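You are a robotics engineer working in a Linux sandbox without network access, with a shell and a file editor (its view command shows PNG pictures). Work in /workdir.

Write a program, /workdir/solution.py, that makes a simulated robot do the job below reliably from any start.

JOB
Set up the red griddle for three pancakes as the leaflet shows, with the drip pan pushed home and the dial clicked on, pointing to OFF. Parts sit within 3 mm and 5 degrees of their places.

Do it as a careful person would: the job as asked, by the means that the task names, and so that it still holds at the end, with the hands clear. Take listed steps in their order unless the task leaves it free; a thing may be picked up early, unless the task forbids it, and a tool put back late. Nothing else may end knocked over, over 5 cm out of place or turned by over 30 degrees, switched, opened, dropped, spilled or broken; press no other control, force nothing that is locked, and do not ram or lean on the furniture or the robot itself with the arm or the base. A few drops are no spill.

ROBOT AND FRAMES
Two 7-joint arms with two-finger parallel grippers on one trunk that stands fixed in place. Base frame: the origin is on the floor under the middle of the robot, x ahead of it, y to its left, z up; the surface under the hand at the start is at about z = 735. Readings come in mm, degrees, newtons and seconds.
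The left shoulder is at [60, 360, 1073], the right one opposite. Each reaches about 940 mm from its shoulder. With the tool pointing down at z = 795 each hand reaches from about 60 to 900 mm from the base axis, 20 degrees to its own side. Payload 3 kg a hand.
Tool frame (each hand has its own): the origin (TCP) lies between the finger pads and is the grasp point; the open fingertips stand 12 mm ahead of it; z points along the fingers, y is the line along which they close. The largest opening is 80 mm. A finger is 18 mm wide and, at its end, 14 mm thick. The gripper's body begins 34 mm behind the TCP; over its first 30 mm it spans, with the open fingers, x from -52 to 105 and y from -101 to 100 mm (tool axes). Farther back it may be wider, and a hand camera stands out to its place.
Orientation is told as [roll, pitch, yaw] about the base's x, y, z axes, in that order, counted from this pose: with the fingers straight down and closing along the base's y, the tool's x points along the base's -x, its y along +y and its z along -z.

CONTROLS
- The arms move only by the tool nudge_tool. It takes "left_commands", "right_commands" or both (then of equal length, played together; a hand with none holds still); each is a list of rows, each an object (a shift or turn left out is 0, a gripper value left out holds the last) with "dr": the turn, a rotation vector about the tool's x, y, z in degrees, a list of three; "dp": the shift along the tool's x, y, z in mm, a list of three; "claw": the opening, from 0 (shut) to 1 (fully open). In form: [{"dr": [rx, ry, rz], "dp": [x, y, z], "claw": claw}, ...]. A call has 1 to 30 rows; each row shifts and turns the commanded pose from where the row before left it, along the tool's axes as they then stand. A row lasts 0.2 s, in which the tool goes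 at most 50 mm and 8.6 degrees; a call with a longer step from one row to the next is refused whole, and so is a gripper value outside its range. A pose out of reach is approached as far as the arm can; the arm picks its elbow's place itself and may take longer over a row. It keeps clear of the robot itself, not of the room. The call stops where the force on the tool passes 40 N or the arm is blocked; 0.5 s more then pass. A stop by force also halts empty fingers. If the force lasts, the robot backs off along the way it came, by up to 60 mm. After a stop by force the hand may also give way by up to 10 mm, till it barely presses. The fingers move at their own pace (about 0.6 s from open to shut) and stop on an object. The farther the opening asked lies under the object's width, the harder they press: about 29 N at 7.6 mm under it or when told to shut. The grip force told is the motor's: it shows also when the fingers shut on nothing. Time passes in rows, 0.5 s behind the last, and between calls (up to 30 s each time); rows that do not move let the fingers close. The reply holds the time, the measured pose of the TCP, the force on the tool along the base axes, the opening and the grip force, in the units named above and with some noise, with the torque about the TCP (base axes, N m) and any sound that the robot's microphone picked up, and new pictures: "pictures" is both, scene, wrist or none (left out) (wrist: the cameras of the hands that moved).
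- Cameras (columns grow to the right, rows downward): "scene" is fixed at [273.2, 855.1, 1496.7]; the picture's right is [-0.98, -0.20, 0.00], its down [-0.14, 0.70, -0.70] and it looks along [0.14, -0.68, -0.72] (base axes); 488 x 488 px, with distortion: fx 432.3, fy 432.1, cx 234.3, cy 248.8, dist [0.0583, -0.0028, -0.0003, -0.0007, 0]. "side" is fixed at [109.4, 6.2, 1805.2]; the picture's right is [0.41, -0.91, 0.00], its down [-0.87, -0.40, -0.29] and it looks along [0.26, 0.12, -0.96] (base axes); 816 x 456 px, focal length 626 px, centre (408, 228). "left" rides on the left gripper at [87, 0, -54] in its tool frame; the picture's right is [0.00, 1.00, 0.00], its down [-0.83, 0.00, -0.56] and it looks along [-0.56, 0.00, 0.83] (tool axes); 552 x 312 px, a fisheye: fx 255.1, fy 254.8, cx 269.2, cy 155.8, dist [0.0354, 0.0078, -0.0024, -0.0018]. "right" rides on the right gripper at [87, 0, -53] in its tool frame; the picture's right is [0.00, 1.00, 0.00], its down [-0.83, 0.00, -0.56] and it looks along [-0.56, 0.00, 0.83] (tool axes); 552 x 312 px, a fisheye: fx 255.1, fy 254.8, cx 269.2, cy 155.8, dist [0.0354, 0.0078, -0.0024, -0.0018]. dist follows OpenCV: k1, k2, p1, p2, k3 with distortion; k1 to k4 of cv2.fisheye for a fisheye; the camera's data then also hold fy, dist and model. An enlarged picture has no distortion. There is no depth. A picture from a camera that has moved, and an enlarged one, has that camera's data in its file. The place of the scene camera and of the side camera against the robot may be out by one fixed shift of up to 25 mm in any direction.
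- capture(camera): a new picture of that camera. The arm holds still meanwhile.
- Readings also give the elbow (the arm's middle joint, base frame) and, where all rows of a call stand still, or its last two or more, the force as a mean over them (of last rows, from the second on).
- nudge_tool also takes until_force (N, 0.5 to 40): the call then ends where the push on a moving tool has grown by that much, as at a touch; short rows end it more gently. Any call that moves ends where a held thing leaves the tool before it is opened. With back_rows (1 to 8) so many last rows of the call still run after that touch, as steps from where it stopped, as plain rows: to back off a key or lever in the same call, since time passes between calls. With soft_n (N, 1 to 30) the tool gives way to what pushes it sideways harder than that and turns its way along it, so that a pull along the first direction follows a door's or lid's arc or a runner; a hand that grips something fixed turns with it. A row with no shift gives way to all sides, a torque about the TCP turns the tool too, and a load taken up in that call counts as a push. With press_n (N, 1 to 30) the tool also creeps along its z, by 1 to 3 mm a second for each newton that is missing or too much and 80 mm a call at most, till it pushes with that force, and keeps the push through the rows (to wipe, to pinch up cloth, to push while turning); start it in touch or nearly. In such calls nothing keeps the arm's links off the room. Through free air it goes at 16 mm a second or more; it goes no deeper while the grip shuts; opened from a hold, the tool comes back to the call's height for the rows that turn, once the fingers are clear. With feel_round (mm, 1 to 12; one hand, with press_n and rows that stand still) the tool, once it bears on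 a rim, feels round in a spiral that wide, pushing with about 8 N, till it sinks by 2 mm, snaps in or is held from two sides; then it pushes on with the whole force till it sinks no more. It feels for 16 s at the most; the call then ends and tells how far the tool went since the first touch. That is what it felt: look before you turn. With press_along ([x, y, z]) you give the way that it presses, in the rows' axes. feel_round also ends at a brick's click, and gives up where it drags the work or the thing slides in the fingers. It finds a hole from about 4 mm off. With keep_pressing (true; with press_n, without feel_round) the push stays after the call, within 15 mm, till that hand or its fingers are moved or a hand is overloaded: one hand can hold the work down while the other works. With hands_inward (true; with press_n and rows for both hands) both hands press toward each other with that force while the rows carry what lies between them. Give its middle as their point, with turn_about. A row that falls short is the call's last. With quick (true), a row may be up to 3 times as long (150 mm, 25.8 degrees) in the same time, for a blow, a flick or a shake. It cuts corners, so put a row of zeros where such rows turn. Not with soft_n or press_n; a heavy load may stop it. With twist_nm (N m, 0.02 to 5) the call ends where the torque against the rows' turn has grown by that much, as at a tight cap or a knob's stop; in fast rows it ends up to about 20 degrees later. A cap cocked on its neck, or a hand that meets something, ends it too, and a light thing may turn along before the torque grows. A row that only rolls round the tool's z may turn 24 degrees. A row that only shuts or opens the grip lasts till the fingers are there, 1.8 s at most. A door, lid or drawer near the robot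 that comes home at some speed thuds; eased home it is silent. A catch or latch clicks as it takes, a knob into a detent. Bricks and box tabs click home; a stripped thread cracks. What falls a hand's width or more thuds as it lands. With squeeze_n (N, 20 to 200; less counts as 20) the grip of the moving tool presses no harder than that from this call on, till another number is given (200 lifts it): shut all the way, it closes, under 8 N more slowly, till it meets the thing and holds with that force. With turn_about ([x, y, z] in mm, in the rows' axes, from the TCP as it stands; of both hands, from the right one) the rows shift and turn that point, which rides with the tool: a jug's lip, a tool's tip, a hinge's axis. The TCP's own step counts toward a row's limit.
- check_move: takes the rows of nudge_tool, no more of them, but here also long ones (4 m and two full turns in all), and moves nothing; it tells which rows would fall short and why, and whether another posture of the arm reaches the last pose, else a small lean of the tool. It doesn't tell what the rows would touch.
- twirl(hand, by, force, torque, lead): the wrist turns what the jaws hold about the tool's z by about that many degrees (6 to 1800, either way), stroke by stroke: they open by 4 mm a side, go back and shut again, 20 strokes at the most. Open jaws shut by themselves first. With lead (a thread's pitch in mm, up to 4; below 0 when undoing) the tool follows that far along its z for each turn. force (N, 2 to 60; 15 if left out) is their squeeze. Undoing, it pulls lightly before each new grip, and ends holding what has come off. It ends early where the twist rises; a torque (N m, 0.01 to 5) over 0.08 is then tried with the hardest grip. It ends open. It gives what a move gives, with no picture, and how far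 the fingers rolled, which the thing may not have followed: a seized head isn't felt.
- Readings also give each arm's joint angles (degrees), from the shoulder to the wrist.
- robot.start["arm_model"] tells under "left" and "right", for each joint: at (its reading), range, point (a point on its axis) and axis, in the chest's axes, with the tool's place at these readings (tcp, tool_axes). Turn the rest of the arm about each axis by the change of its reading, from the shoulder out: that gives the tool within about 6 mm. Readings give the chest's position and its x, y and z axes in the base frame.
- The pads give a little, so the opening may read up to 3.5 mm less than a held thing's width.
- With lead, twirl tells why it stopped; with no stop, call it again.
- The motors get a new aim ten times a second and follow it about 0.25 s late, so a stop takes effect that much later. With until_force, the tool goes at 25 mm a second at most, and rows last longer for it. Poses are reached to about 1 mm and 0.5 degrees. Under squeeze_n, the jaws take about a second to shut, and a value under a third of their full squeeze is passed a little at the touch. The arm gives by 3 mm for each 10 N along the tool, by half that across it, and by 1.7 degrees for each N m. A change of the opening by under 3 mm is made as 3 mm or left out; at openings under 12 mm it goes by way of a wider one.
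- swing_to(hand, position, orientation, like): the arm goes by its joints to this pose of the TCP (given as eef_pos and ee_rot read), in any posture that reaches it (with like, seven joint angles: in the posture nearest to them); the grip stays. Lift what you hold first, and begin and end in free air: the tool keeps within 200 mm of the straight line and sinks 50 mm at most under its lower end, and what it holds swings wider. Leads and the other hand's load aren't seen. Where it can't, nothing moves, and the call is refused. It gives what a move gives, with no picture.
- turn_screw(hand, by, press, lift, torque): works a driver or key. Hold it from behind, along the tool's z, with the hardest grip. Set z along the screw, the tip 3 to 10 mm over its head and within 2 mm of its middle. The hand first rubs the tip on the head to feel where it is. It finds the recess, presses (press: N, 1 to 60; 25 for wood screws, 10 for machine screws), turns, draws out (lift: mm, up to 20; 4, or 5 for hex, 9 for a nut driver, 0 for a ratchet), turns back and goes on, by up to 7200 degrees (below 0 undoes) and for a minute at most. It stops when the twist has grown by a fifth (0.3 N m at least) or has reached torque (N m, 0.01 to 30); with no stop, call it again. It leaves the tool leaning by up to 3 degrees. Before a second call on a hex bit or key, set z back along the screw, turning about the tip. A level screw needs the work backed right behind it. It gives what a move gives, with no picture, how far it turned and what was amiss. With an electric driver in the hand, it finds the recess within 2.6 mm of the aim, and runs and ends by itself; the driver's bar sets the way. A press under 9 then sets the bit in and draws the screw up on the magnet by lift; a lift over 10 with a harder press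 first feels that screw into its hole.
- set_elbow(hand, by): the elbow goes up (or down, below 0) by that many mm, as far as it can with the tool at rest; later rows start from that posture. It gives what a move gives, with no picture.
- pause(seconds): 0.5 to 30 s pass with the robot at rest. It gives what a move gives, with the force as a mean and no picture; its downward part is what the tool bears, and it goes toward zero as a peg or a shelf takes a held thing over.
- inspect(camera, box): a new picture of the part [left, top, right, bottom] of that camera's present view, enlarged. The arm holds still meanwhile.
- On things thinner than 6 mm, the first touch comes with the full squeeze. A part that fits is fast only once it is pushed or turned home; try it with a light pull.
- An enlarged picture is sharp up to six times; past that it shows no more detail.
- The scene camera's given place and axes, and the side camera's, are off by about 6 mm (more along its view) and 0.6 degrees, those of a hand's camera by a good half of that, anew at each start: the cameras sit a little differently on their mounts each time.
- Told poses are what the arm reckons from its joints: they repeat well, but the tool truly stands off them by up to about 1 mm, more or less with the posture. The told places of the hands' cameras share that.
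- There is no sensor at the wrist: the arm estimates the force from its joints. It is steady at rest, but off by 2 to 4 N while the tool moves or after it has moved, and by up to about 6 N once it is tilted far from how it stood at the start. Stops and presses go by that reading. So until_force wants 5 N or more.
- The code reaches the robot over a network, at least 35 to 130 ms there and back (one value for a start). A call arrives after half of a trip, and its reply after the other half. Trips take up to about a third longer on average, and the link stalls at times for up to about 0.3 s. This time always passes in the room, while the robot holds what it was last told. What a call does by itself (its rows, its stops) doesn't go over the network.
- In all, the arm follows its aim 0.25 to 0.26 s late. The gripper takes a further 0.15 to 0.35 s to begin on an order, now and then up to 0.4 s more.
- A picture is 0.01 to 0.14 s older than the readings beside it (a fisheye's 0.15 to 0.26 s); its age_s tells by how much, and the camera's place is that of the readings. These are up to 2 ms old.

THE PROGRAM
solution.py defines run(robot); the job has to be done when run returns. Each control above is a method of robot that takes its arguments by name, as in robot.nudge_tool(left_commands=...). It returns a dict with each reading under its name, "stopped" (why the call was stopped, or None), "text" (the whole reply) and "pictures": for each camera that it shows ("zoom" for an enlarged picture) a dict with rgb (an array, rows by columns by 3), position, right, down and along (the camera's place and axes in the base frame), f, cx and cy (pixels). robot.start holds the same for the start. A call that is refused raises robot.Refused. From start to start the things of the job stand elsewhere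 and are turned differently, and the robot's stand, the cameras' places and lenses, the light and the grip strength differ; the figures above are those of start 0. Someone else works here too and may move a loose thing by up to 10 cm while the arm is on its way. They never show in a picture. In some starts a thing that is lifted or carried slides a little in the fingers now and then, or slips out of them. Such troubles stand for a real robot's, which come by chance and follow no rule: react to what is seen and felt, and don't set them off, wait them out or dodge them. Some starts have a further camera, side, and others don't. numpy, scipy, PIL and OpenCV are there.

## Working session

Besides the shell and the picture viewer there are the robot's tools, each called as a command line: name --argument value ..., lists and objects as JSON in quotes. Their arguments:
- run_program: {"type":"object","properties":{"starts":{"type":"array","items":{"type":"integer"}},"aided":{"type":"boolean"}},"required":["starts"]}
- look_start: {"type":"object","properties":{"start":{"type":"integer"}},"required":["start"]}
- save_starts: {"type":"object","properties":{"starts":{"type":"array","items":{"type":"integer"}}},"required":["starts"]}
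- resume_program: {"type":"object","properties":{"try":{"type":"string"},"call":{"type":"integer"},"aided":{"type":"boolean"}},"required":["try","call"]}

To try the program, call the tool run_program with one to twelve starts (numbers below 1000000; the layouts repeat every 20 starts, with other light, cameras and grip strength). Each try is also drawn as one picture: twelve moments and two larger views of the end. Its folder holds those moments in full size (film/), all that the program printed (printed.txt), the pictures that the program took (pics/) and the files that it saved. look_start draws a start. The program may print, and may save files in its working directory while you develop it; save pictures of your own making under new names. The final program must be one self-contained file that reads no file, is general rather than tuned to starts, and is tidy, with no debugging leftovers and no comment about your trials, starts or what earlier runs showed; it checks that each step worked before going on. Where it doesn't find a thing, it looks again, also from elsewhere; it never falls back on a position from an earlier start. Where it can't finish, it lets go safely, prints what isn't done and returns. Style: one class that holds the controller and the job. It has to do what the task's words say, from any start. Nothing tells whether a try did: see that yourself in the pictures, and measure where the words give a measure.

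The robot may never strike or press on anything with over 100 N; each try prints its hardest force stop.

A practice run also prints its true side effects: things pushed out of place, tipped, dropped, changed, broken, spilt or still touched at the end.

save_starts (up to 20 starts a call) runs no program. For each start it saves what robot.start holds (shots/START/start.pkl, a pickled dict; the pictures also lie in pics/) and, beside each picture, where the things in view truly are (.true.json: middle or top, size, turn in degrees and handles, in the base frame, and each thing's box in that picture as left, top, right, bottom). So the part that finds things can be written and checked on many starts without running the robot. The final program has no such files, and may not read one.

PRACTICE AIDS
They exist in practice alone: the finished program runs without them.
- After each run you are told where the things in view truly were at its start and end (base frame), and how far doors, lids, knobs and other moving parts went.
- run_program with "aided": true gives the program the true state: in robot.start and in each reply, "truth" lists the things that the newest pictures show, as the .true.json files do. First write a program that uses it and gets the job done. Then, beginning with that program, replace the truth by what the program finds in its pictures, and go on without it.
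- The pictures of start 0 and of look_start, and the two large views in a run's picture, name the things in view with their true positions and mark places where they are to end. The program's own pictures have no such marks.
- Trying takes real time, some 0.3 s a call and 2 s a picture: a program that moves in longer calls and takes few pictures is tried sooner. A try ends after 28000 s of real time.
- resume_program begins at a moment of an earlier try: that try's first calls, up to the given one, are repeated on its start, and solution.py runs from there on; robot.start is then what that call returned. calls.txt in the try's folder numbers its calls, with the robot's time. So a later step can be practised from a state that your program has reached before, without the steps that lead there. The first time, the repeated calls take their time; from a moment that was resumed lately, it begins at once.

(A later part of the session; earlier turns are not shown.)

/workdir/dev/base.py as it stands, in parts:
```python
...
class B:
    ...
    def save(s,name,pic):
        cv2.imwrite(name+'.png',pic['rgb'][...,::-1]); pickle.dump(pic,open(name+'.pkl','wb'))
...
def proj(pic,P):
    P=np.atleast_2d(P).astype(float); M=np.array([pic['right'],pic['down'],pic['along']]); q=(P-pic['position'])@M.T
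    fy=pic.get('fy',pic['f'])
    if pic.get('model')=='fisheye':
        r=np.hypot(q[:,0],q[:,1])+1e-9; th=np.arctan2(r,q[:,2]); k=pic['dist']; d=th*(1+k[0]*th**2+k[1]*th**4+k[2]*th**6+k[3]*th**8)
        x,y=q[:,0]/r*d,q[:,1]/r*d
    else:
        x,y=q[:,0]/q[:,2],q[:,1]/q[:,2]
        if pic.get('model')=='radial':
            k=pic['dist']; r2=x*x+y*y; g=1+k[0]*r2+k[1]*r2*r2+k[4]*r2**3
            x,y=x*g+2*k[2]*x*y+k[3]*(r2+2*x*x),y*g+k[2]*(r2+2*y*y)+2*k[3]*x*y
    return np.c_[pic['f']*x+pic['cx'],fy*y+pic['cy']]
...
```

```bash
cd /workdir; cat > dev/mont.py <<'E'
import sys,cv2,numpy as np,os
def mont(files,out,cols=3,size=552,flip=True):
    ims=[]
    for f in files:
        im=cv2.imread(f)
        if flip: im=im[::-1,::-1].copy()
        s=size/im.shape[1]; im=cv2.resize(im,None,fx=s,fy=s,interpolation=cv2.INTER_AREA)
        cv2.putText(im,os.path.basename(f)[:-4],(4,16),0,0.55,(0,255,255),1,cv2.LINE_AA); ims.append(im)
    H=max(i.shape[0] for i in ims); ims=[np.pad(i,((0,H-i.shape[0]),(0,size-i.shape[1]),(0,0))) for i in ims]
    while len(ims)%cols: ims.append(np.zeros_like(ims[0]))
    cv2.imwrite(out,np.vstack([np.hstack(ims[i:i+cols]) for i in range(0,len(ims),cols)]))
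if __name__=='__main__':
    mont(sys.argv[4:],sys.argv[1],int(sys.argv[2]),int(sys.argv[3]))
E
cd runs/003_start0; python3 ../../dev/mont.py /tmp/a.png 3 552 G0.png G4.png S0.png S1.png S2.png S3.png slot0.png slot1.png corner0.png;  python3 ../../dev/mont.py /tmp/b.png 3 552 P0.png Pd0.png Pd1.png Pd2.png R1.png K1.png D1.png pan1.png pan2.png; grep "left go" printed.txt | cut -c1-200 | head -40
```

```text
left go [ 480.  200. 1050.] err [-0.1  0.3  0.1] [ 0.1  0.1 -0. ] None [3.1, -1.0, 0.3] [11.0, -1.0, 6.6, 120.4, 7.4, 84.7, 15.3]
left go [540.0559322 177.        998.4859339] err [ 0.7 -1.   0.3] [ 0.1  0.2 -0. ] None [1.2, 1.1, -0.2] [11.6, 13.1, 7.0, 110.1, 6.2, 81.0, 16.4]
left go [ 516.83274434  187.83274434 1000.64172553] err [-0.4  0.8  0.7] [-0.3 -0.2  0.4] None [3.8, -2.0, 0.4] [10.4, -0.1, 4.4, 128.5, 19.8, 62.9, 49.4]
left go [ 506.          192.31981396 1000.64172553] err [ 0.   0.2 -0.3] [-0.   0.2  0. ] None [1.8, 0.1, -1.1] [9.7, -8.5, 6.1, 141.2, 28.9, 45.5, 85.6]
left go [464.02762799 135.02762799 992.87662318] err [-0.3 -0.2  0.3] [ 0.4  0.1 -0.1] None [3.6, 2.8, 2.1] [14.6, -8.7, 14.6, 140.7, 2.6, 48.0, 72.1]
left go [446.64210226 177.         992.87662318] err [-0.   0.7  0.1] [-0.3 -0.2 -0.1] None [2.6, 1.1, -1.0] [17.6, -14.8, 7.6, 147.3, 2.9, 47.0, 23.0]
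left go [464.02762799 218.97237201 992.87662318] err [-0.1 -0.5 -0.4] [ 0.1  0.2 -0.3] None [1.9, -0.6, -0.1] [20.2, -14.2, -0.9, 146.9, -0.3, 47.5, -25.7]
left go [530.0811806 152.9188194 998.4859339] err [-0.3  0.8  0.3] [ 0.2 -0.1 -0.2] None [1.1, -0.4, -0.4] [22.9, 12.5, 4.0, 110.7, -8.8, 80.8, -14.9]
left go [509.95061064 177.         924.47579133] err [0.5 0.6 0.1] [0.1 0.1 0.1] None [1.1, -0.8, 0.7] [20.5, 6.6, 0.6, 132.2, 4.5, 50.9, 18.0]
left go [485.04521318  72.         847.36203049] err [0.9 0.3 0.4] [-0.2 -0.5 -0. ] None [1.8, -2.0, -1.3] [24.5, 24.9, 6.1, 117.9, 11.4, 59.1, 22.7]
left go [443.48051068  72.         854.46436394] err [0.3 0.3 0.4] [-0.1  0.1  0.3] None [2.5, 2.4, -2.5] [40.0, 10.5, -3.9, 146.0, -18.4, 16.3, 53.9]
left go [454.90034475  73.90034475 855.06208614] err [ 0.1 -0.8 -0.3] [ 0.4  0.2 -0.1] None [1.0, 0.8, -1.4] [39.7, 12.6, -3.5, 139.6, 1.3, 28.1, 80.1]
left go [453.          74.68749332 855.06208614] err [ 0.   0.1 -0.2] [-0.4  0.1 -0. ] None [1.8, 0.4, -0.6] [57.5, 13.0, -20.4, 140.3, 10.5, 27.7, 118.3]
left go [454.34374666  69.67256251 855.06208614] err [-0.3 -0.1 -0.1] [ 0.4 -0.  -0.2] None [0.2, 1.6, 0.7] [34.2, 12.7, 2.1, 139.4, -1.6, 28.1, -22.6]
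left go [420. 260. 900.] err [-0.4  0.6 -0.6] [-0.5 -0.   0.4] None [2.3, -0.3, -0.7] [22.6, -10.8, -7.8, 161.0, -2.0, 29.6, 17.0]
left go [390.59390656 262.         848.14078825] err [-0.2  0.6 -0.3] [ 0.3  0.2 -0.3] None [1.4, 0.9, -0.5] [10.4, -4.0, 0.5, 170.4, -27.4, 4.4, 37.8]
left go [381.33874189 235.06011007 840.15430919] err [ 0.2  0.5 -0.4] [ 0.2 -0.3  0.2] None [2.5, 4.0, -1.7] [-53.0, -37.8, 106.2, 163.7, 79.0, 16.0, 9.3]
left go [374.31472318 292.99520902 846.00388594] err [-0.7 -0.4 -0.1] [ 0.  -0.1 -0.1] None [2.7, 1.5, 1.2] [-54.4, -35.9, 87.7, 168.9, 107.1, 34.1, -94.1]
left go [420. 260. 900.] err [ 0.7  0.4 -0.3] [0.1 0.2 0.1] None [4.1, 1.3, -1.1] [-57.7, -44.4, 81.4, 155.5, 60.3, 52.8, -26.4]
left go [566.96170559 307.0743001  871.60369763] err [-0.8  0.8 -0.4] [-0.4  0.1  0. ] None [3.1, 1.4, 0.4] [-99.2, -47.2, 105.0, 130.7, 61.4, 54.3, -14.6]
left go [486.21546262 312.26224339 871.77340963] err [ 0.2 -0.1  0.6] [ 0.2 -0.2 -0. ] None [1.3, 0.4, -1.2] [-90.4, -43.0, 97.7, 140.3, 56.3, 61.0, -14.7]
left go [566.96170559  47.9256999  871.60369763] err [ 0.7 -0.1 -0.1] [ 0.2  0.3 -0. ] None [1.2, 1.4, -0.2] [-89.4, -49.6, 115.0, 113.0, 55.4, 57.0, -22.4]
left go [450. 500. 950.] err [-0.1 -1.3  0.3] [ 0.3 -0.4 -0.3] None [1.0, 1.6, -0.9] [-89.9, -35.1, 72.5, 149.2, 44.2, 51.7, -51.9]
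left go [445.         590.52069614 948.53964435] err [ 0.   0.1 -0.4] [-0.2  0.1  0.5] None [2.6, -2.2, -0.9] [-134.5, -34.5, 91.3, 131.1, 51.4, 80.4, 17.3]
left go [445.         505.39929544 945.41818164] err [-0.3  0.9  0.7] [0.2 0.3 0.1] None [2.0, 2.2, 0.5] [-98.5, -52.4, 78.3, 147.4, 58.7, 64.7, 27.5]
left go [409.92700545 519.92700545 945.41818164] err [ 0.3  0.1 -0.3] [-0.3 -0.1 -0.1] None [4.8, -0.5, -0.2] [-93.3, -44.6, 72.0, 153.1, 52.7, 57.7, -17.9]
left go [395.39929544 555.         945.41818164] err [-0.7  0.5  0.5] [ 0.1 -0.  -0.2] None [3.2, -1.2, 0.0] [-92.5, -34.1, 66.0, 154.0, 42.0, 49.8, -61.1]
left go [530.         546.44582577 836.60369763] err [ 0.2  0.2 -0.2] [ 0.3 -0.1 -0. ] None [0.8, 0.2, 1.7] [-129.8, -49.0, 110.6, 130.9, 65.5, 50.6, 25.9]
left go [546.67576695 555.         853.69546249] err [0.3 0.8 0.1] [-0.2  0.4  0.2] None [2.3, -1.7, -0.4] [-143.7, -45.4, 119.4, 115.2, 34.2, 65.9, -43.7]
left go [289.32261586 590.         836.43876498] err [ 1.8  0.5 -0.1] [-0.  -0.1 -0.4] None [3.5, 0.9, -1.5] [-107.5, -6.5, 72.8, 166.3, 78.7, 14.9, -111.3]
left go [450. 450. 950.] err [ 0.6  0.6 -0.1] [-0.   0.2  0.2] None [1.0, -0.6, 0.2] [-84.8, -43.5, 73.8, 150.1, 51.2, 58.0, -50.1]
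left go [417.0511538  418.         874.71884374] err [ 0.   0.8 -0.1] [-0.3 -0.1  0.2] None [1.6, -0.7, 1.2] [-100.6, -43.0, 95.6, 143.0, 40.2, 69.3, -40.2]
left go [355.59390656 418.         861.14078825] err [ 0.4 -0.4  0.2] [-0.  -0.4 -0.3] None [4.2, 1.6, -0.2] [-66.4, -36.2, 77.6, 171.8, 82.8, 33.4, -66.3]
left go [ 450.  450. 1000.] err [ 0.6  0.2 -0.3] [0.4 0.4 0.1] None [0.6, 1.1, 1.0] [-79.4, -44.8, 64.3, 147.8, 44.4, 64.0, -46.8]
```

View /tmp/a.png

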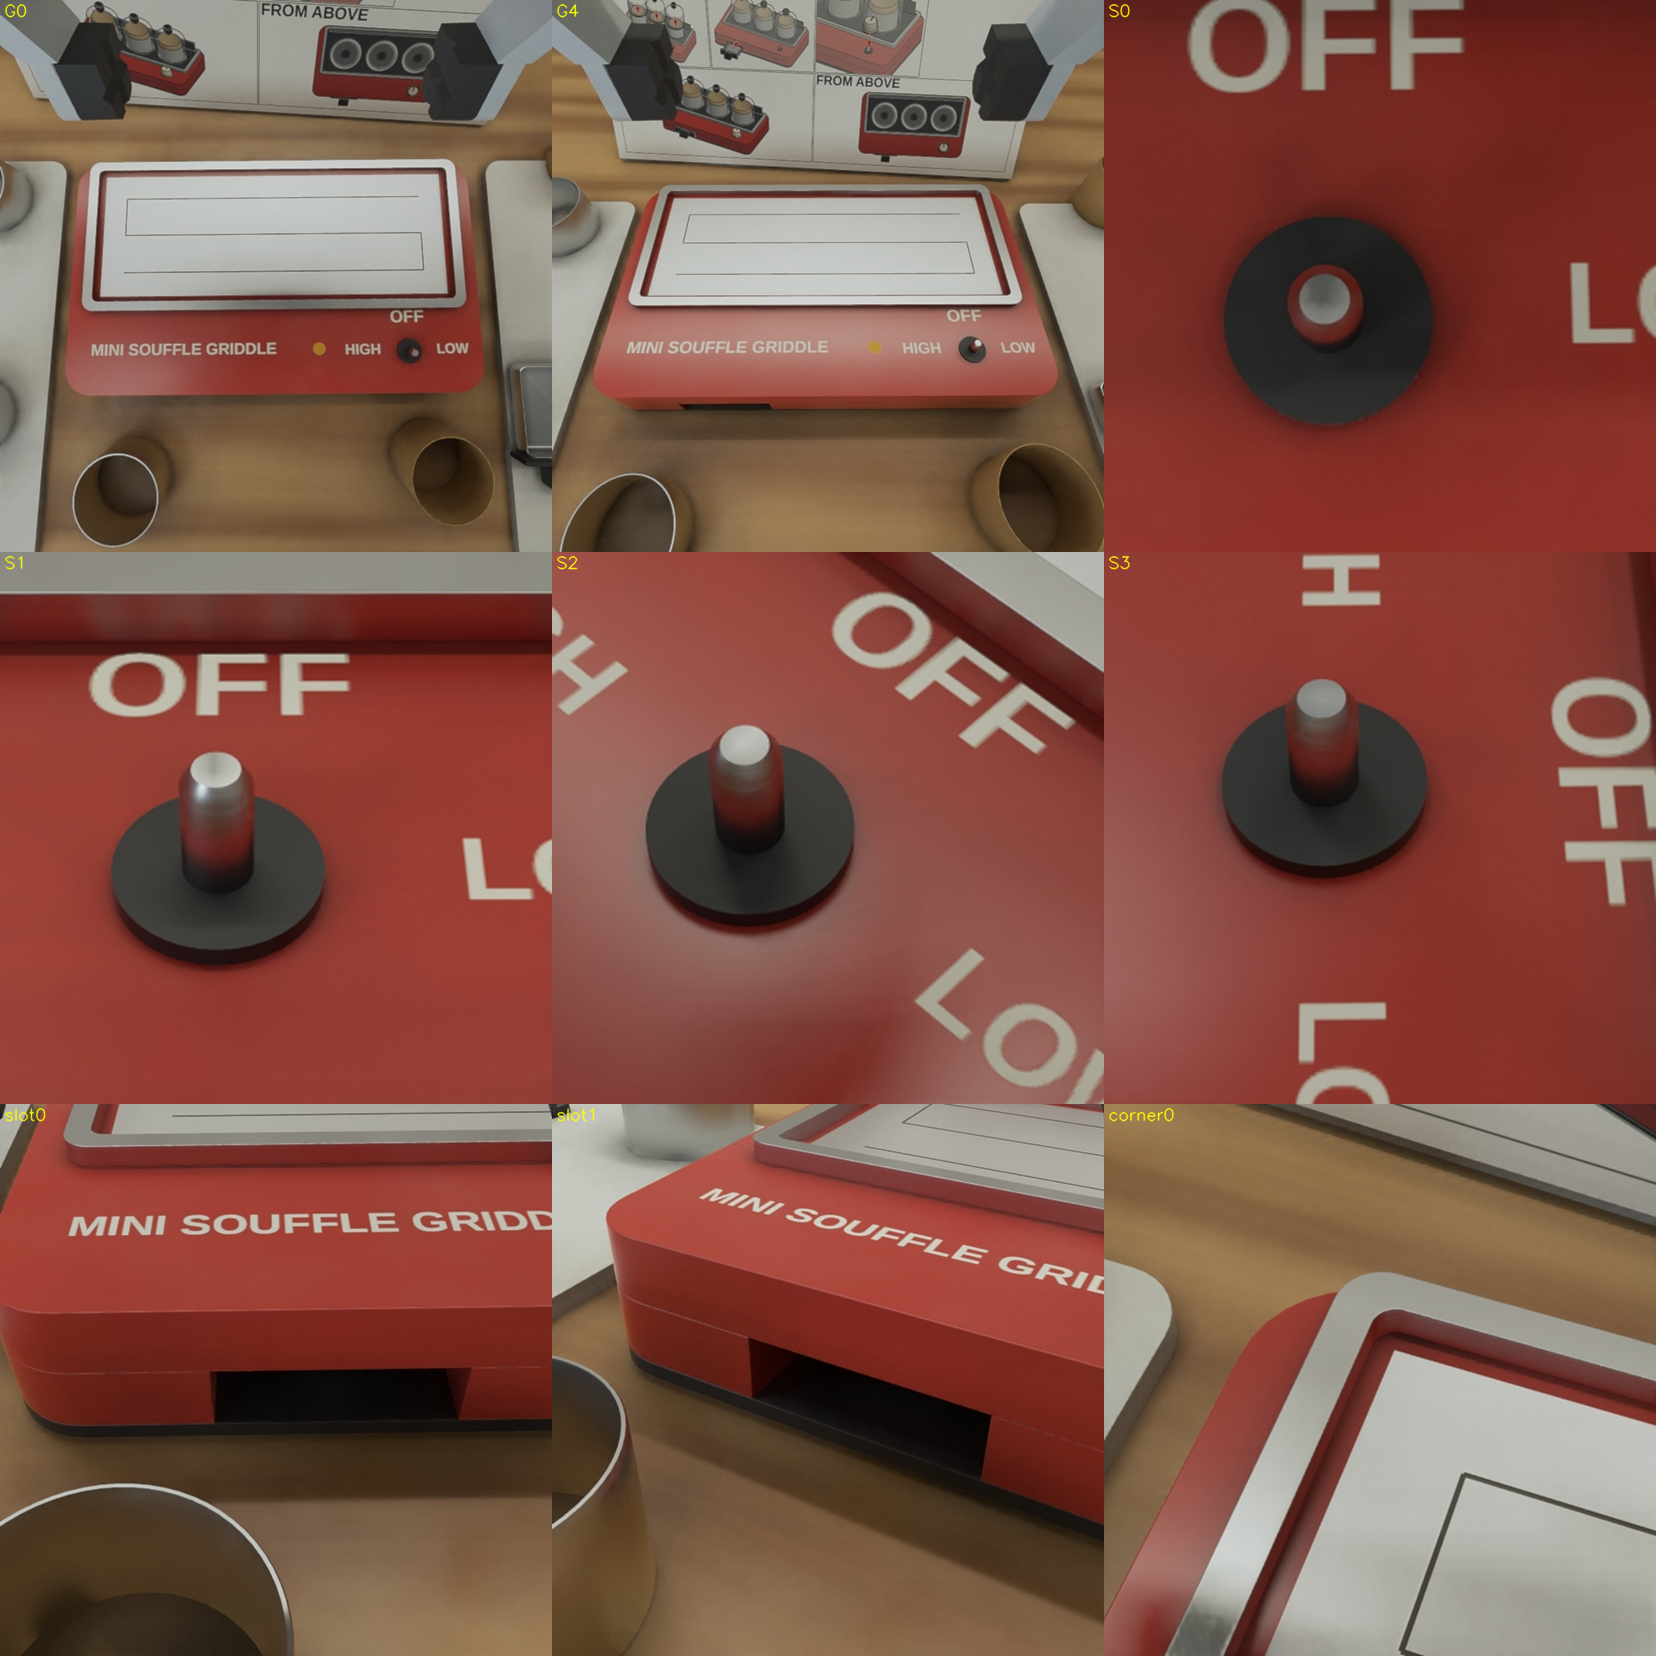

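View /tmp/b.png

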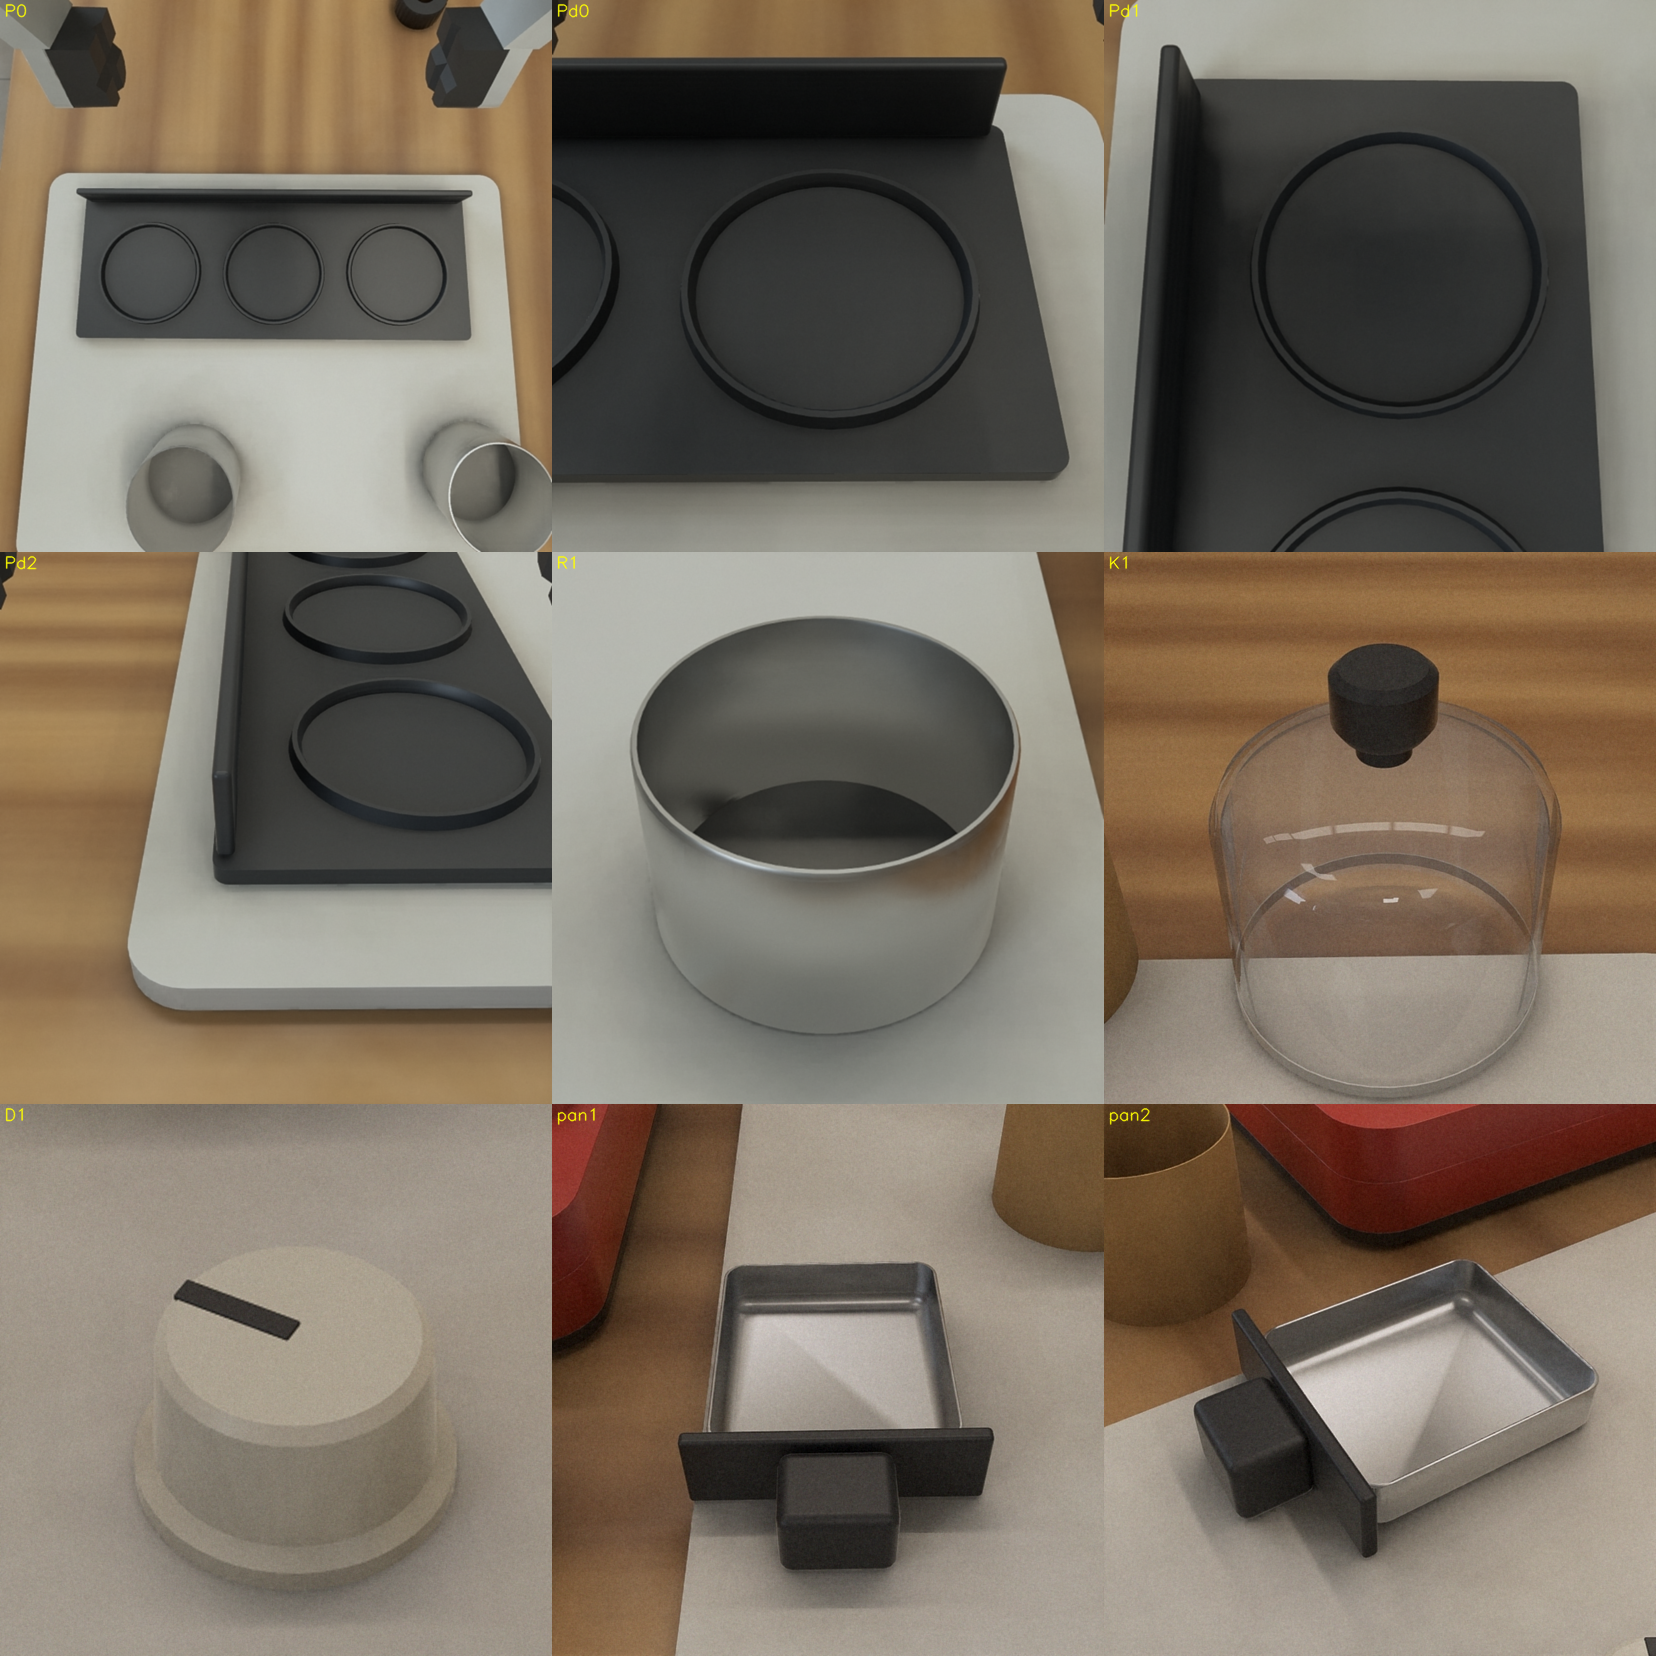

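```bash
cd /workdir; cat > dev/ba.py <<'E'
import sys; sys.path.insert(0,'/workdir/dev')
from base import *
import glob,itertools
from scipy.optimize import least_squares
D='/workdir/runs/003_start0/'
def load(n): return pickle.load(open(D+n+'.pkl','rb'))
def M(p):
    m=np.array([p['right'],p['down'],p['along']]); u,_,v=np.linalg.svd(m); return u@v
def corr(p,x):
    "x: camera correction in tool frame"
    q=dict(p); R=p['tool'][1]; dR=Rot.from_rotvec(R@x[3:6],degrees=True).as_matrix(); m=M(p)@dR.T
    q['position']=p['position']+R@x[:3]; q['right'],q['down'],q['along']=m; return q
def rays(p,uv):
    uv=np.atleast_2d(uv); d=np.c_[(uv[:,0]-p['cx'])/p['f'],(uv[:,1]-p['cy'])/p['f'],np.ones(len(uv))]@M(p); return d/np.linalg.norm(d,axis=1)[:,None]
if __name__=='__main__':
    names=[f'G{i}' for i in range(8)]
    P=[load(n) for n in names]
    # ortho-rectify at z=782 and match text features
    sift=cv2.SIFT_create(contrastThreshold=0.02); F=[]
    xs=np.arange(400,620,0.5); ys=np.arange(0,350,0.5); X,Y=np.meshgrid(xs,ys,indexing='ij')
    for p in P:
        uv=proj(p,np.c_[X.ravel(),Y.ravel(),np.full(X.size,781.)]).reshape(X.shape+(2,)).astype(np.float32)
        im=cv2.remap(p['rgb'],uv[...,0],uv[...,1],cv2.INTER_CUBIC); g=im[...,1]
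        F.append((g,uv))
    c=cv2.goodFeaturesToTrack(F[7][0],300,0.05,8)[:,0]
    obs=[]
    for k,(g,uv) in enumerate(F):
        for j,(u,v) in enumerate(c.astype(int)):
            if min(u,v)<32 or u>g.shape[1]-32 or v>g.shape[0]-32: continue
            t=F[7][0][v-11:v+12,u-11:u+12]; w=g[v-31:v+32,u-31:u+32]; r=cv2.matchTemplate(w,t,cv2.TM_CCOEFF_NORMED); _,mx,_,(a,b)=cv2.minMaxLoc(r)
            if mx<0.9 or a in(0,40) or b in(0,40): continue
            da=0.5*(r[b,a-1]-r[b,a+1])/(r[b,a-1]-2*mx+r[b,a+1]); db=0.5*(r[b-1,a]-r[b+1,a])/(r[b-1,a]-2*mx+r[b+1,a])
            pt=[400+0.5*(v+b-20+db),0.5*(u+a-20+da),781]
            obs.append((k,j,proj(P[k],pt)[0]))
    from collections import Counter
    cnt=Counter(o[1] for o in obs); obs=[o for o in obs if cnt[o[1]]>=6]; ids=sorted({o[1] for o in obs}); print(len(ids),len(obs))
    K=np.array([o[0] for o in obs]); J=np.array([ids.index(o[1]) for o in obs]); U=np.array([o[2] for o in obs])
    def res(x,full=False):
        Q=[corr(p,x) for p in P]; C=np.array([q['position'] for q in Q])[K]; Dd=np.zeros((len(K),3))
        for k in range(len(P)): Dd[K==k]=rays(Q[k],U[K==k])
        A=np.eye(3)-Dd[:,:,None]*Dd[:,None,:]; AA=np.zeros((len(ids),3,3)); bb=np.zeros((len(ids),3)); np.add.at(AA,J,A); np.add.at(bb,J,np.einsum('nij,nj->ni',A,C))
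        X=np.linalg.solve(AA,bb[...,None])[...,0]; r=np.einsum('nij,nj->ni',A,X[J]-C)
        if full: return X,r
        return np.r_[r.ravel()/0.3,x[:3]/3,x[3:]/0.35]
    print('before',np.median(np.linalg.norm(res(np.zeros(6),True)[1],axis=1)))
    s=least_squares(res,np.zeros(6),loss='soft_l1'); print(s.x.round(2)); X,r=res(s.x,True); print(np.median(np.linalg.norm(r,axis=1)))
    for k in range(len(P)): print(k,np.median(r[K==k],axis=0).round(2))
    print(np.percentile(X[:,2],[10,25,50,75,90]))
    np.save('/tmp/xl.npy',s.x)
E
python3 dev/ba.py
```

```text
85 671
before 0.4794153704096911
[ 1.77  0.98 -1.42 -0.07  0.01  0.24]
0.13429666337858664
0 [ 0.22  0.15 -0.01]
1 [-0.12 -0.05 -0.  ]
2 [ 0.12 -0.05 -0.03]
3 [-0.02  0.02  0.01]
4 [-0.09  0.07 -0.04]
5 [ 0.12 -0.04  0.03]
6 [-0.26 -0.1   0.03]
7 [ 0.04 -0.    0.  ]
[781.08871496 781.16139982 781.26142082 781.2948657  781.36327691]
```

```bash
cd /workdir; cat > dev/meas.py <<'E'
from ba import *
from scipy.ndimage import map_coordinates,gaussian_filter
XL=np.load('/tmp/xl.npy')
def frame(c,yaw):
    return np.array(c,float),Rot.from_euler('z',yaw,degrees=True).as_matrix()
def rect(p,F,o,u,v,nu,nv,s):
    "rectify the plane o+u*i*s+v*j*s (object frame)"
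    I,J=np.meshgrid(np.arange(nu),np.arange(nv)); P=np.array(o)+I[...,None]*s*np.array(u)+J[...,None]*s*np.array(v)
    uv=proj(p,P.reshape(-1,3)@F[1].T+F[0]).reshape(nv,nu,2).astype(np.float32)
    return cv2.remap(p['rgb'],uv[...,0],uv[...,1],cv2.INTER_CUBIC)
def line(a,b,n=20): 
    t=np.linspace(0.04,0.96,n)[:,None]; return np.array(a,float)*(1-t)+np.array(b,float)*t
def arc(c,r,a0=0,a1=360,n=48):
    t=np.radians(np.linspace(a0,a1,n)); return np.array(c,float)+r*np.c_[np.cos(t),np.sin(t),0*t]
def fit(pics,model,par,fixed,out,widths=(8,5,3,2),prior=(0.4,0.05),flip=True):
    """model(par,name,campos)-> list of (polyline in base frame, kind)"""
    keys=[k for k in par if k not in fixed]; names=list(pics); x=np.r_[[par[k] for k in keys],np.zeros(6*len(names))]
    G={n:gaussian_filter(pics[n]['rgb'].astype(float)**0.5,(0.8,0.8,0)) for n in names}
    def curves(x):
        q=dict(par,**dict(zip(keys,x))); o=[]
        for i,n in enumerate(names):
            p=corr(pics[n],x[len(keys)+6*i:][:6]); o+=[(n,proj(p,c),k) for c,k in model(q,n,p['position'])]
        return o
    for w in widths:
        T=[];N=[];W=[]
        for n,uv,kind in curves(x):
            t=np.gradient(uv,axis=0); t/=np.linalg.norm(t,axis=1)[:,None]+1e-9; nr=np.c_[-t[:,1],t[:,0]]
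            s=np.arange(-w-1,w+1.01,0.25); pr=0
            for d in(-2,-1,0,1,2):
                q=uv[:,None]+d*t[:,None]+s[None,:,None]*nr[:,None]
                pr=pr+np.stack([map_coordinates(G[n][...,c],[q[...,1],q[...,0]],order=1) for c in range(3)],-1)/5
            if kind=='e': r=np.linalg.norm(np.gradient(pr,axis=1),axis=2)*4
            elif kind=='d': r=pr.sum(2); r=r.max(1,keepdims=True)-r
            elif kind=='b': r=pr.sum(2); r=r-r.min(1,keepdims=True)
            elif kind in'+-': r=np.gradient(pr.sum(2),axis=1)*(2 if kind=='+' else -2)
            r=r[:,4:-4]; j=r.argmax(1); ok=(j>0)&(j<r.shape[1]-1)&(uv>5).all(1)&(uv<546).all(1)&(r.max(1)>0.08)
            T.append(uv+nr*s[4:-4][j][:,None]); N.append(nr); W.append(ok)
        T,N,W=map(np.concatenate,(T,N,W))
        x0=np.array([par[k] for k in keys])
        def res(x):
            uv=np.concatenate([c[1] for c in curves(x)]); e=x[len(keys):].reshape(-1,6)
            return np.r_[(((uv-T)*N).sum(1)*W)/0.5,3*(e[:,:3]/prior[0]).ravel(),3*(e[:,3:]/prior[1]).ravel(),(x[:len(keys)]-x0)/5]
        x=least_squares(res,x,loss='cauchy',max_nfev=15).x
    r=res(x)[:len(W)][W]*0.5; print('median px',np.median(abs(r)).round(2),'n',W.sum())
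    q=dict(par,**dict(zip(keys,x))); print({k:round(float(v),2) for k,v in q.items()})
    fs=[]
    for n in names:
        im=pics[n]['rgb'][...,::-1].copy()
        im=(255*(im/255.)**0.7).astype(np.uint8)
        for m,uv,k in curves(x):
            if m==n:
                for u in uv:
                    if abs(u).max()<2000: cv2.circle(im,tuple(np.round(u*16).astype(int)),14,(0,255,0),-1,cv2.LINE_AA,4)
        cv2.imwrite(f'/tmp/o_{n}.png',im); fs.append(f'/tmp/o_{n}.png')
    from mont import mont
    mont(fs,out,3,552,flip); return q
E
cat > /tmp/m1.py <<'E'
import sys; sys.path.insert(0,'/workdir/dev')
from meas import *
F=frame([506,177,735],-89)
p=corr(load('G7'),XL); p0=corr(load('G0'),XL)
a=rect(p0,F,[-170,100,46],[1,0,0],[0,-1,0],1360,800,0.25)
p=corr(load('slot0'),XL)
b=rect(p,F,[-170,-88,60],[1,0,0],[0,0,-1],1360,280,0.25)
im=np.vstack([a,b])[...,::-1].copy()
for x in range(-160,170,20): cv2.putText(im,str(x),((x+170)*4,12),0,0.4,(0,255,255)); cv2.line(im,((x+170)*4,0),((x+170)*4,20),(0,255,255))
for y in range(-100,100,10): cv2.putText(im,str(y),(0,(100-y)*4),0,0.4,(0,255,255)); cv2.line(im,(0,(100-y)*4),(30,(100-y)*4),(0,255,255))
cv2.imwrite('/tmp/a.png',im)
E
python3 /tmp/m1.py
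```

```text
(no output)
```

View /tmp/a.png

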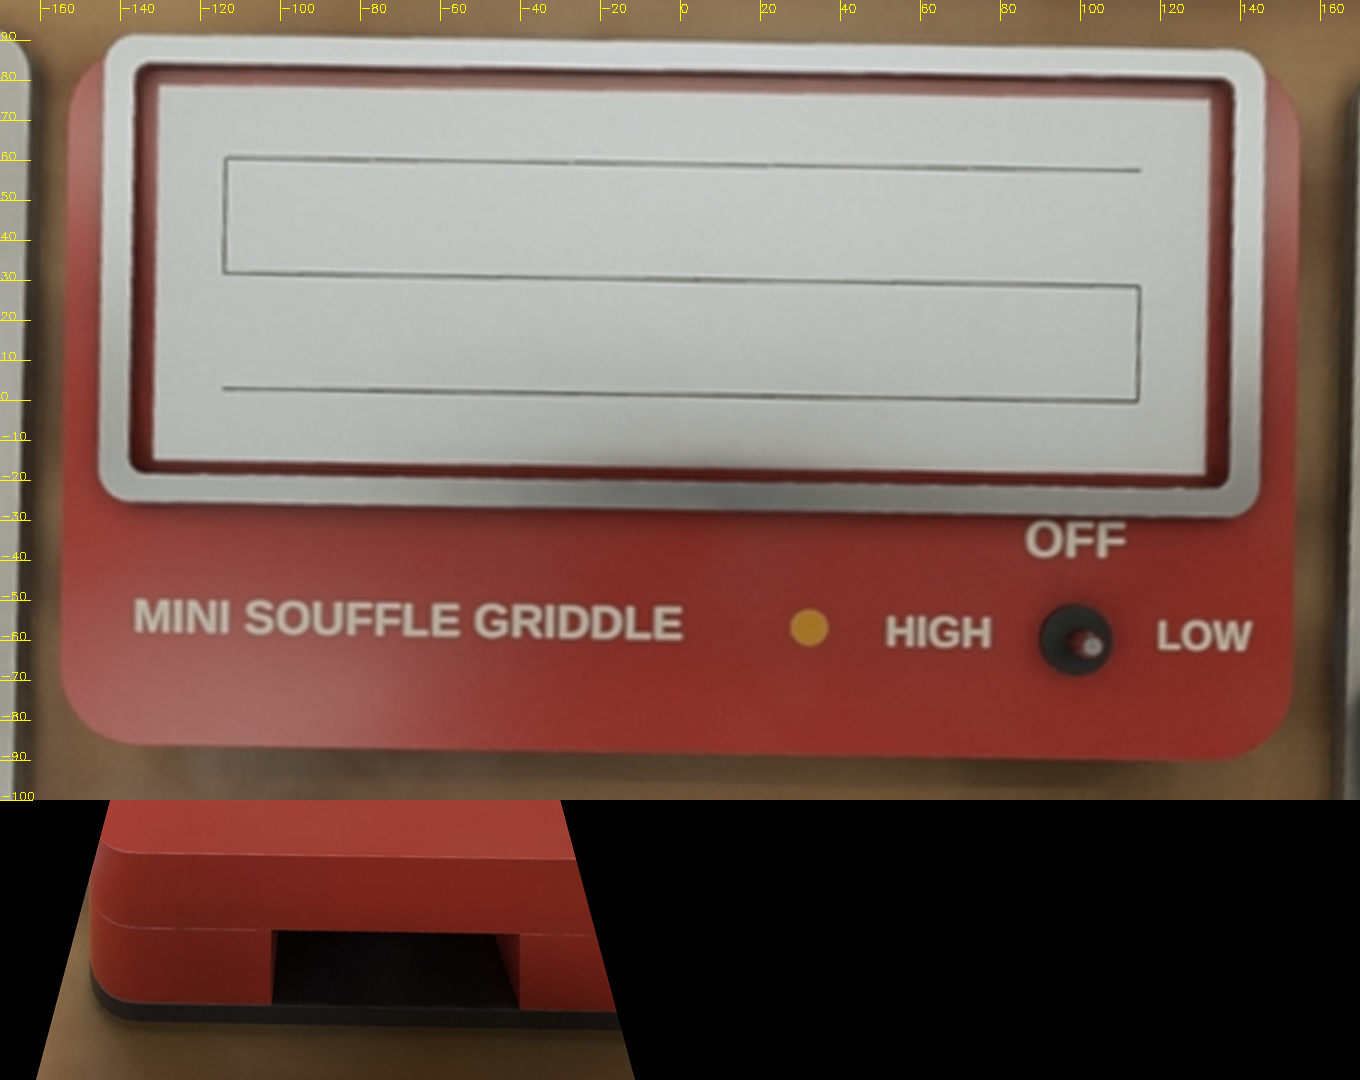

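```bash
cd /workdir; cat > /tmp/m2.py <<'E'
import sys; sys.path.insert(0,'/workdir/dev')
from meas import *
pics={n:corr(load(n),XL) for n in ['G0','G1','G2','G4','G5','G7','S0','S1','S3','slot0','slot1','corner0']}
par=dict(x=506,y=177,z=735,yaw=-89.7,top=46,hw=155,hd=88,pw=132,pd=47,py=30,pz=46.2,lw=114,l1=30,ly=30,bz=52,bw=144,bd=58,iw=136.5,idd=51.5,lampx=33,lampy=-57,lampr=4.6,sx=99,sy=-58,dr=9,dz=48,tr=2,tz=60,s0=-102,s1=-40,sz0=8,sz1=27,seam=27,bfy=0)
def model(q,n,cam):
    g=type('q',(),q); o=[]
    def L(a,b,k='e',n=20): o.append((line(a,b,n),k))
    if not n.startswith('S'):
        L([-130,-g.hd,g.top],[130,-g.hd,g.top],n=30)
    if n[0] in 'Gc':
        for s in(-1,1):
            L([s*g.hw,-65,g.top],[s*g.hw,65,g.top])
            L([s*g.pw,g.py-40,g.pz],[s*g.pw,g.py+45,g.pz]); L([s*g.lw,g.ly,g.pz],[s*g.lw,g.ly-s*g.l1,g.pz],'d',8)
            L([s*g.bw,g.py-45,g.bz],[s*g.bw,g.py+45,g.bz]); L([s*g.iw,g.py-45,g.bz],[s*g.iw,g.py+45,g.bz])
            L([-130,g.py+s*g.bd,g.bz],[130,g.py+s*g.bd,g.bz],n=30); L([-130,g.py+s*g.idd,g.bz],[130,g.py+s*g.idd,g.bz],n=30)
        L([-130,g.py+g.pd,g.pz],[130,g.py+g.pd,g.pz],n=30)
        if n in('G0','G1'): L([-130,g.py-g.pd,g.pz],[130,g.py-g.pd,g.pz],n=30)
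        for k in(-1,0,1): L([-114,g.ly+k*g.l1,g.pz],[114,g.ly+k*g.l1,g.pz],'d',40)
    if n[0]=='G': o.append((arc([g.lampx,g.lampy,g.top],g.lampr,n=16),'e'))
    if n[0]=='S' or n=='G7': o.append((arc([g.sx,g.sy,g.dz],g.dr,n=30),'e'))
    if n[0]=='S': o.append((arc([g.sx,g.sy,g.tz],g.tr,n=24),'e'))
    if n.startswith('slot'):
        L([g.s0,-g.hd,g.sz1],[g.s1,-g.hd,g.sz1]); L([g.s0,-g.hd,g.sz0],[g.s0,-g.hd,g.sz1]); L([g.s1,-g.hd,g.sz0],[g.s1,-g.hd,g.sz1])
        L([-135,-g.hd,g.sz0],[g.s0,-g.hd,g.sz0]); L([g.s1,-g.hd,g.sz0],[0,-g.hd,g.sz0])
        L([-130,g.py-g.bd,g.bz],[0,g.py-g.bd,g.bz],n=30)
        L([-114,g.ly-g.l1,g.pz],[0,g.ly-g.l1,g.pz],'d',40)
    F=frame([g.x,g.y,g.z],g.yaw)
    return [(c@F[1].T+F[0],k) for c,k in o]
q=fit(pics,model,par,['top','seam','bfy','py'],'/tmp/a.png',widths=(12,6,3,2))
E
time python3 /tmp/m2.py
```

```text
median px 0.18 n 3551
{'x': 506.53, 'y': 177.3, 'z': 734.13, 'yaw': -89.85, 'top': 46.0, 'hw': 154.61, 'hd': 88.73, 'pw': 131.98, 'pd': 47.25, 'py': 30.0, 'pz': 46.17, 'lw': 114.82, 'l1': 28.95, 'ly': 30.03, 'bz': 51.93, 'bw': 142.89, 'bd': 57.55, 'iw': 135.3, 'idd': 50.55, 'lampx': 33.36, 'lampy': -56.72, 'lampr': 4.57, 'sx': 99.33, 'sy': -58.81, 'dr': 9.02, 'dz': 47.4, 'tr': 2.03, 'tz': 59.02, 's0': -101.35, 's1': -39.07, 'sz0': 7.97, 'sz1': 27.2, 'seam': 27.0, 'bfy': 0.0}
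real	0m19.588s
user	0m23.528s
sys	0m0.232s
```

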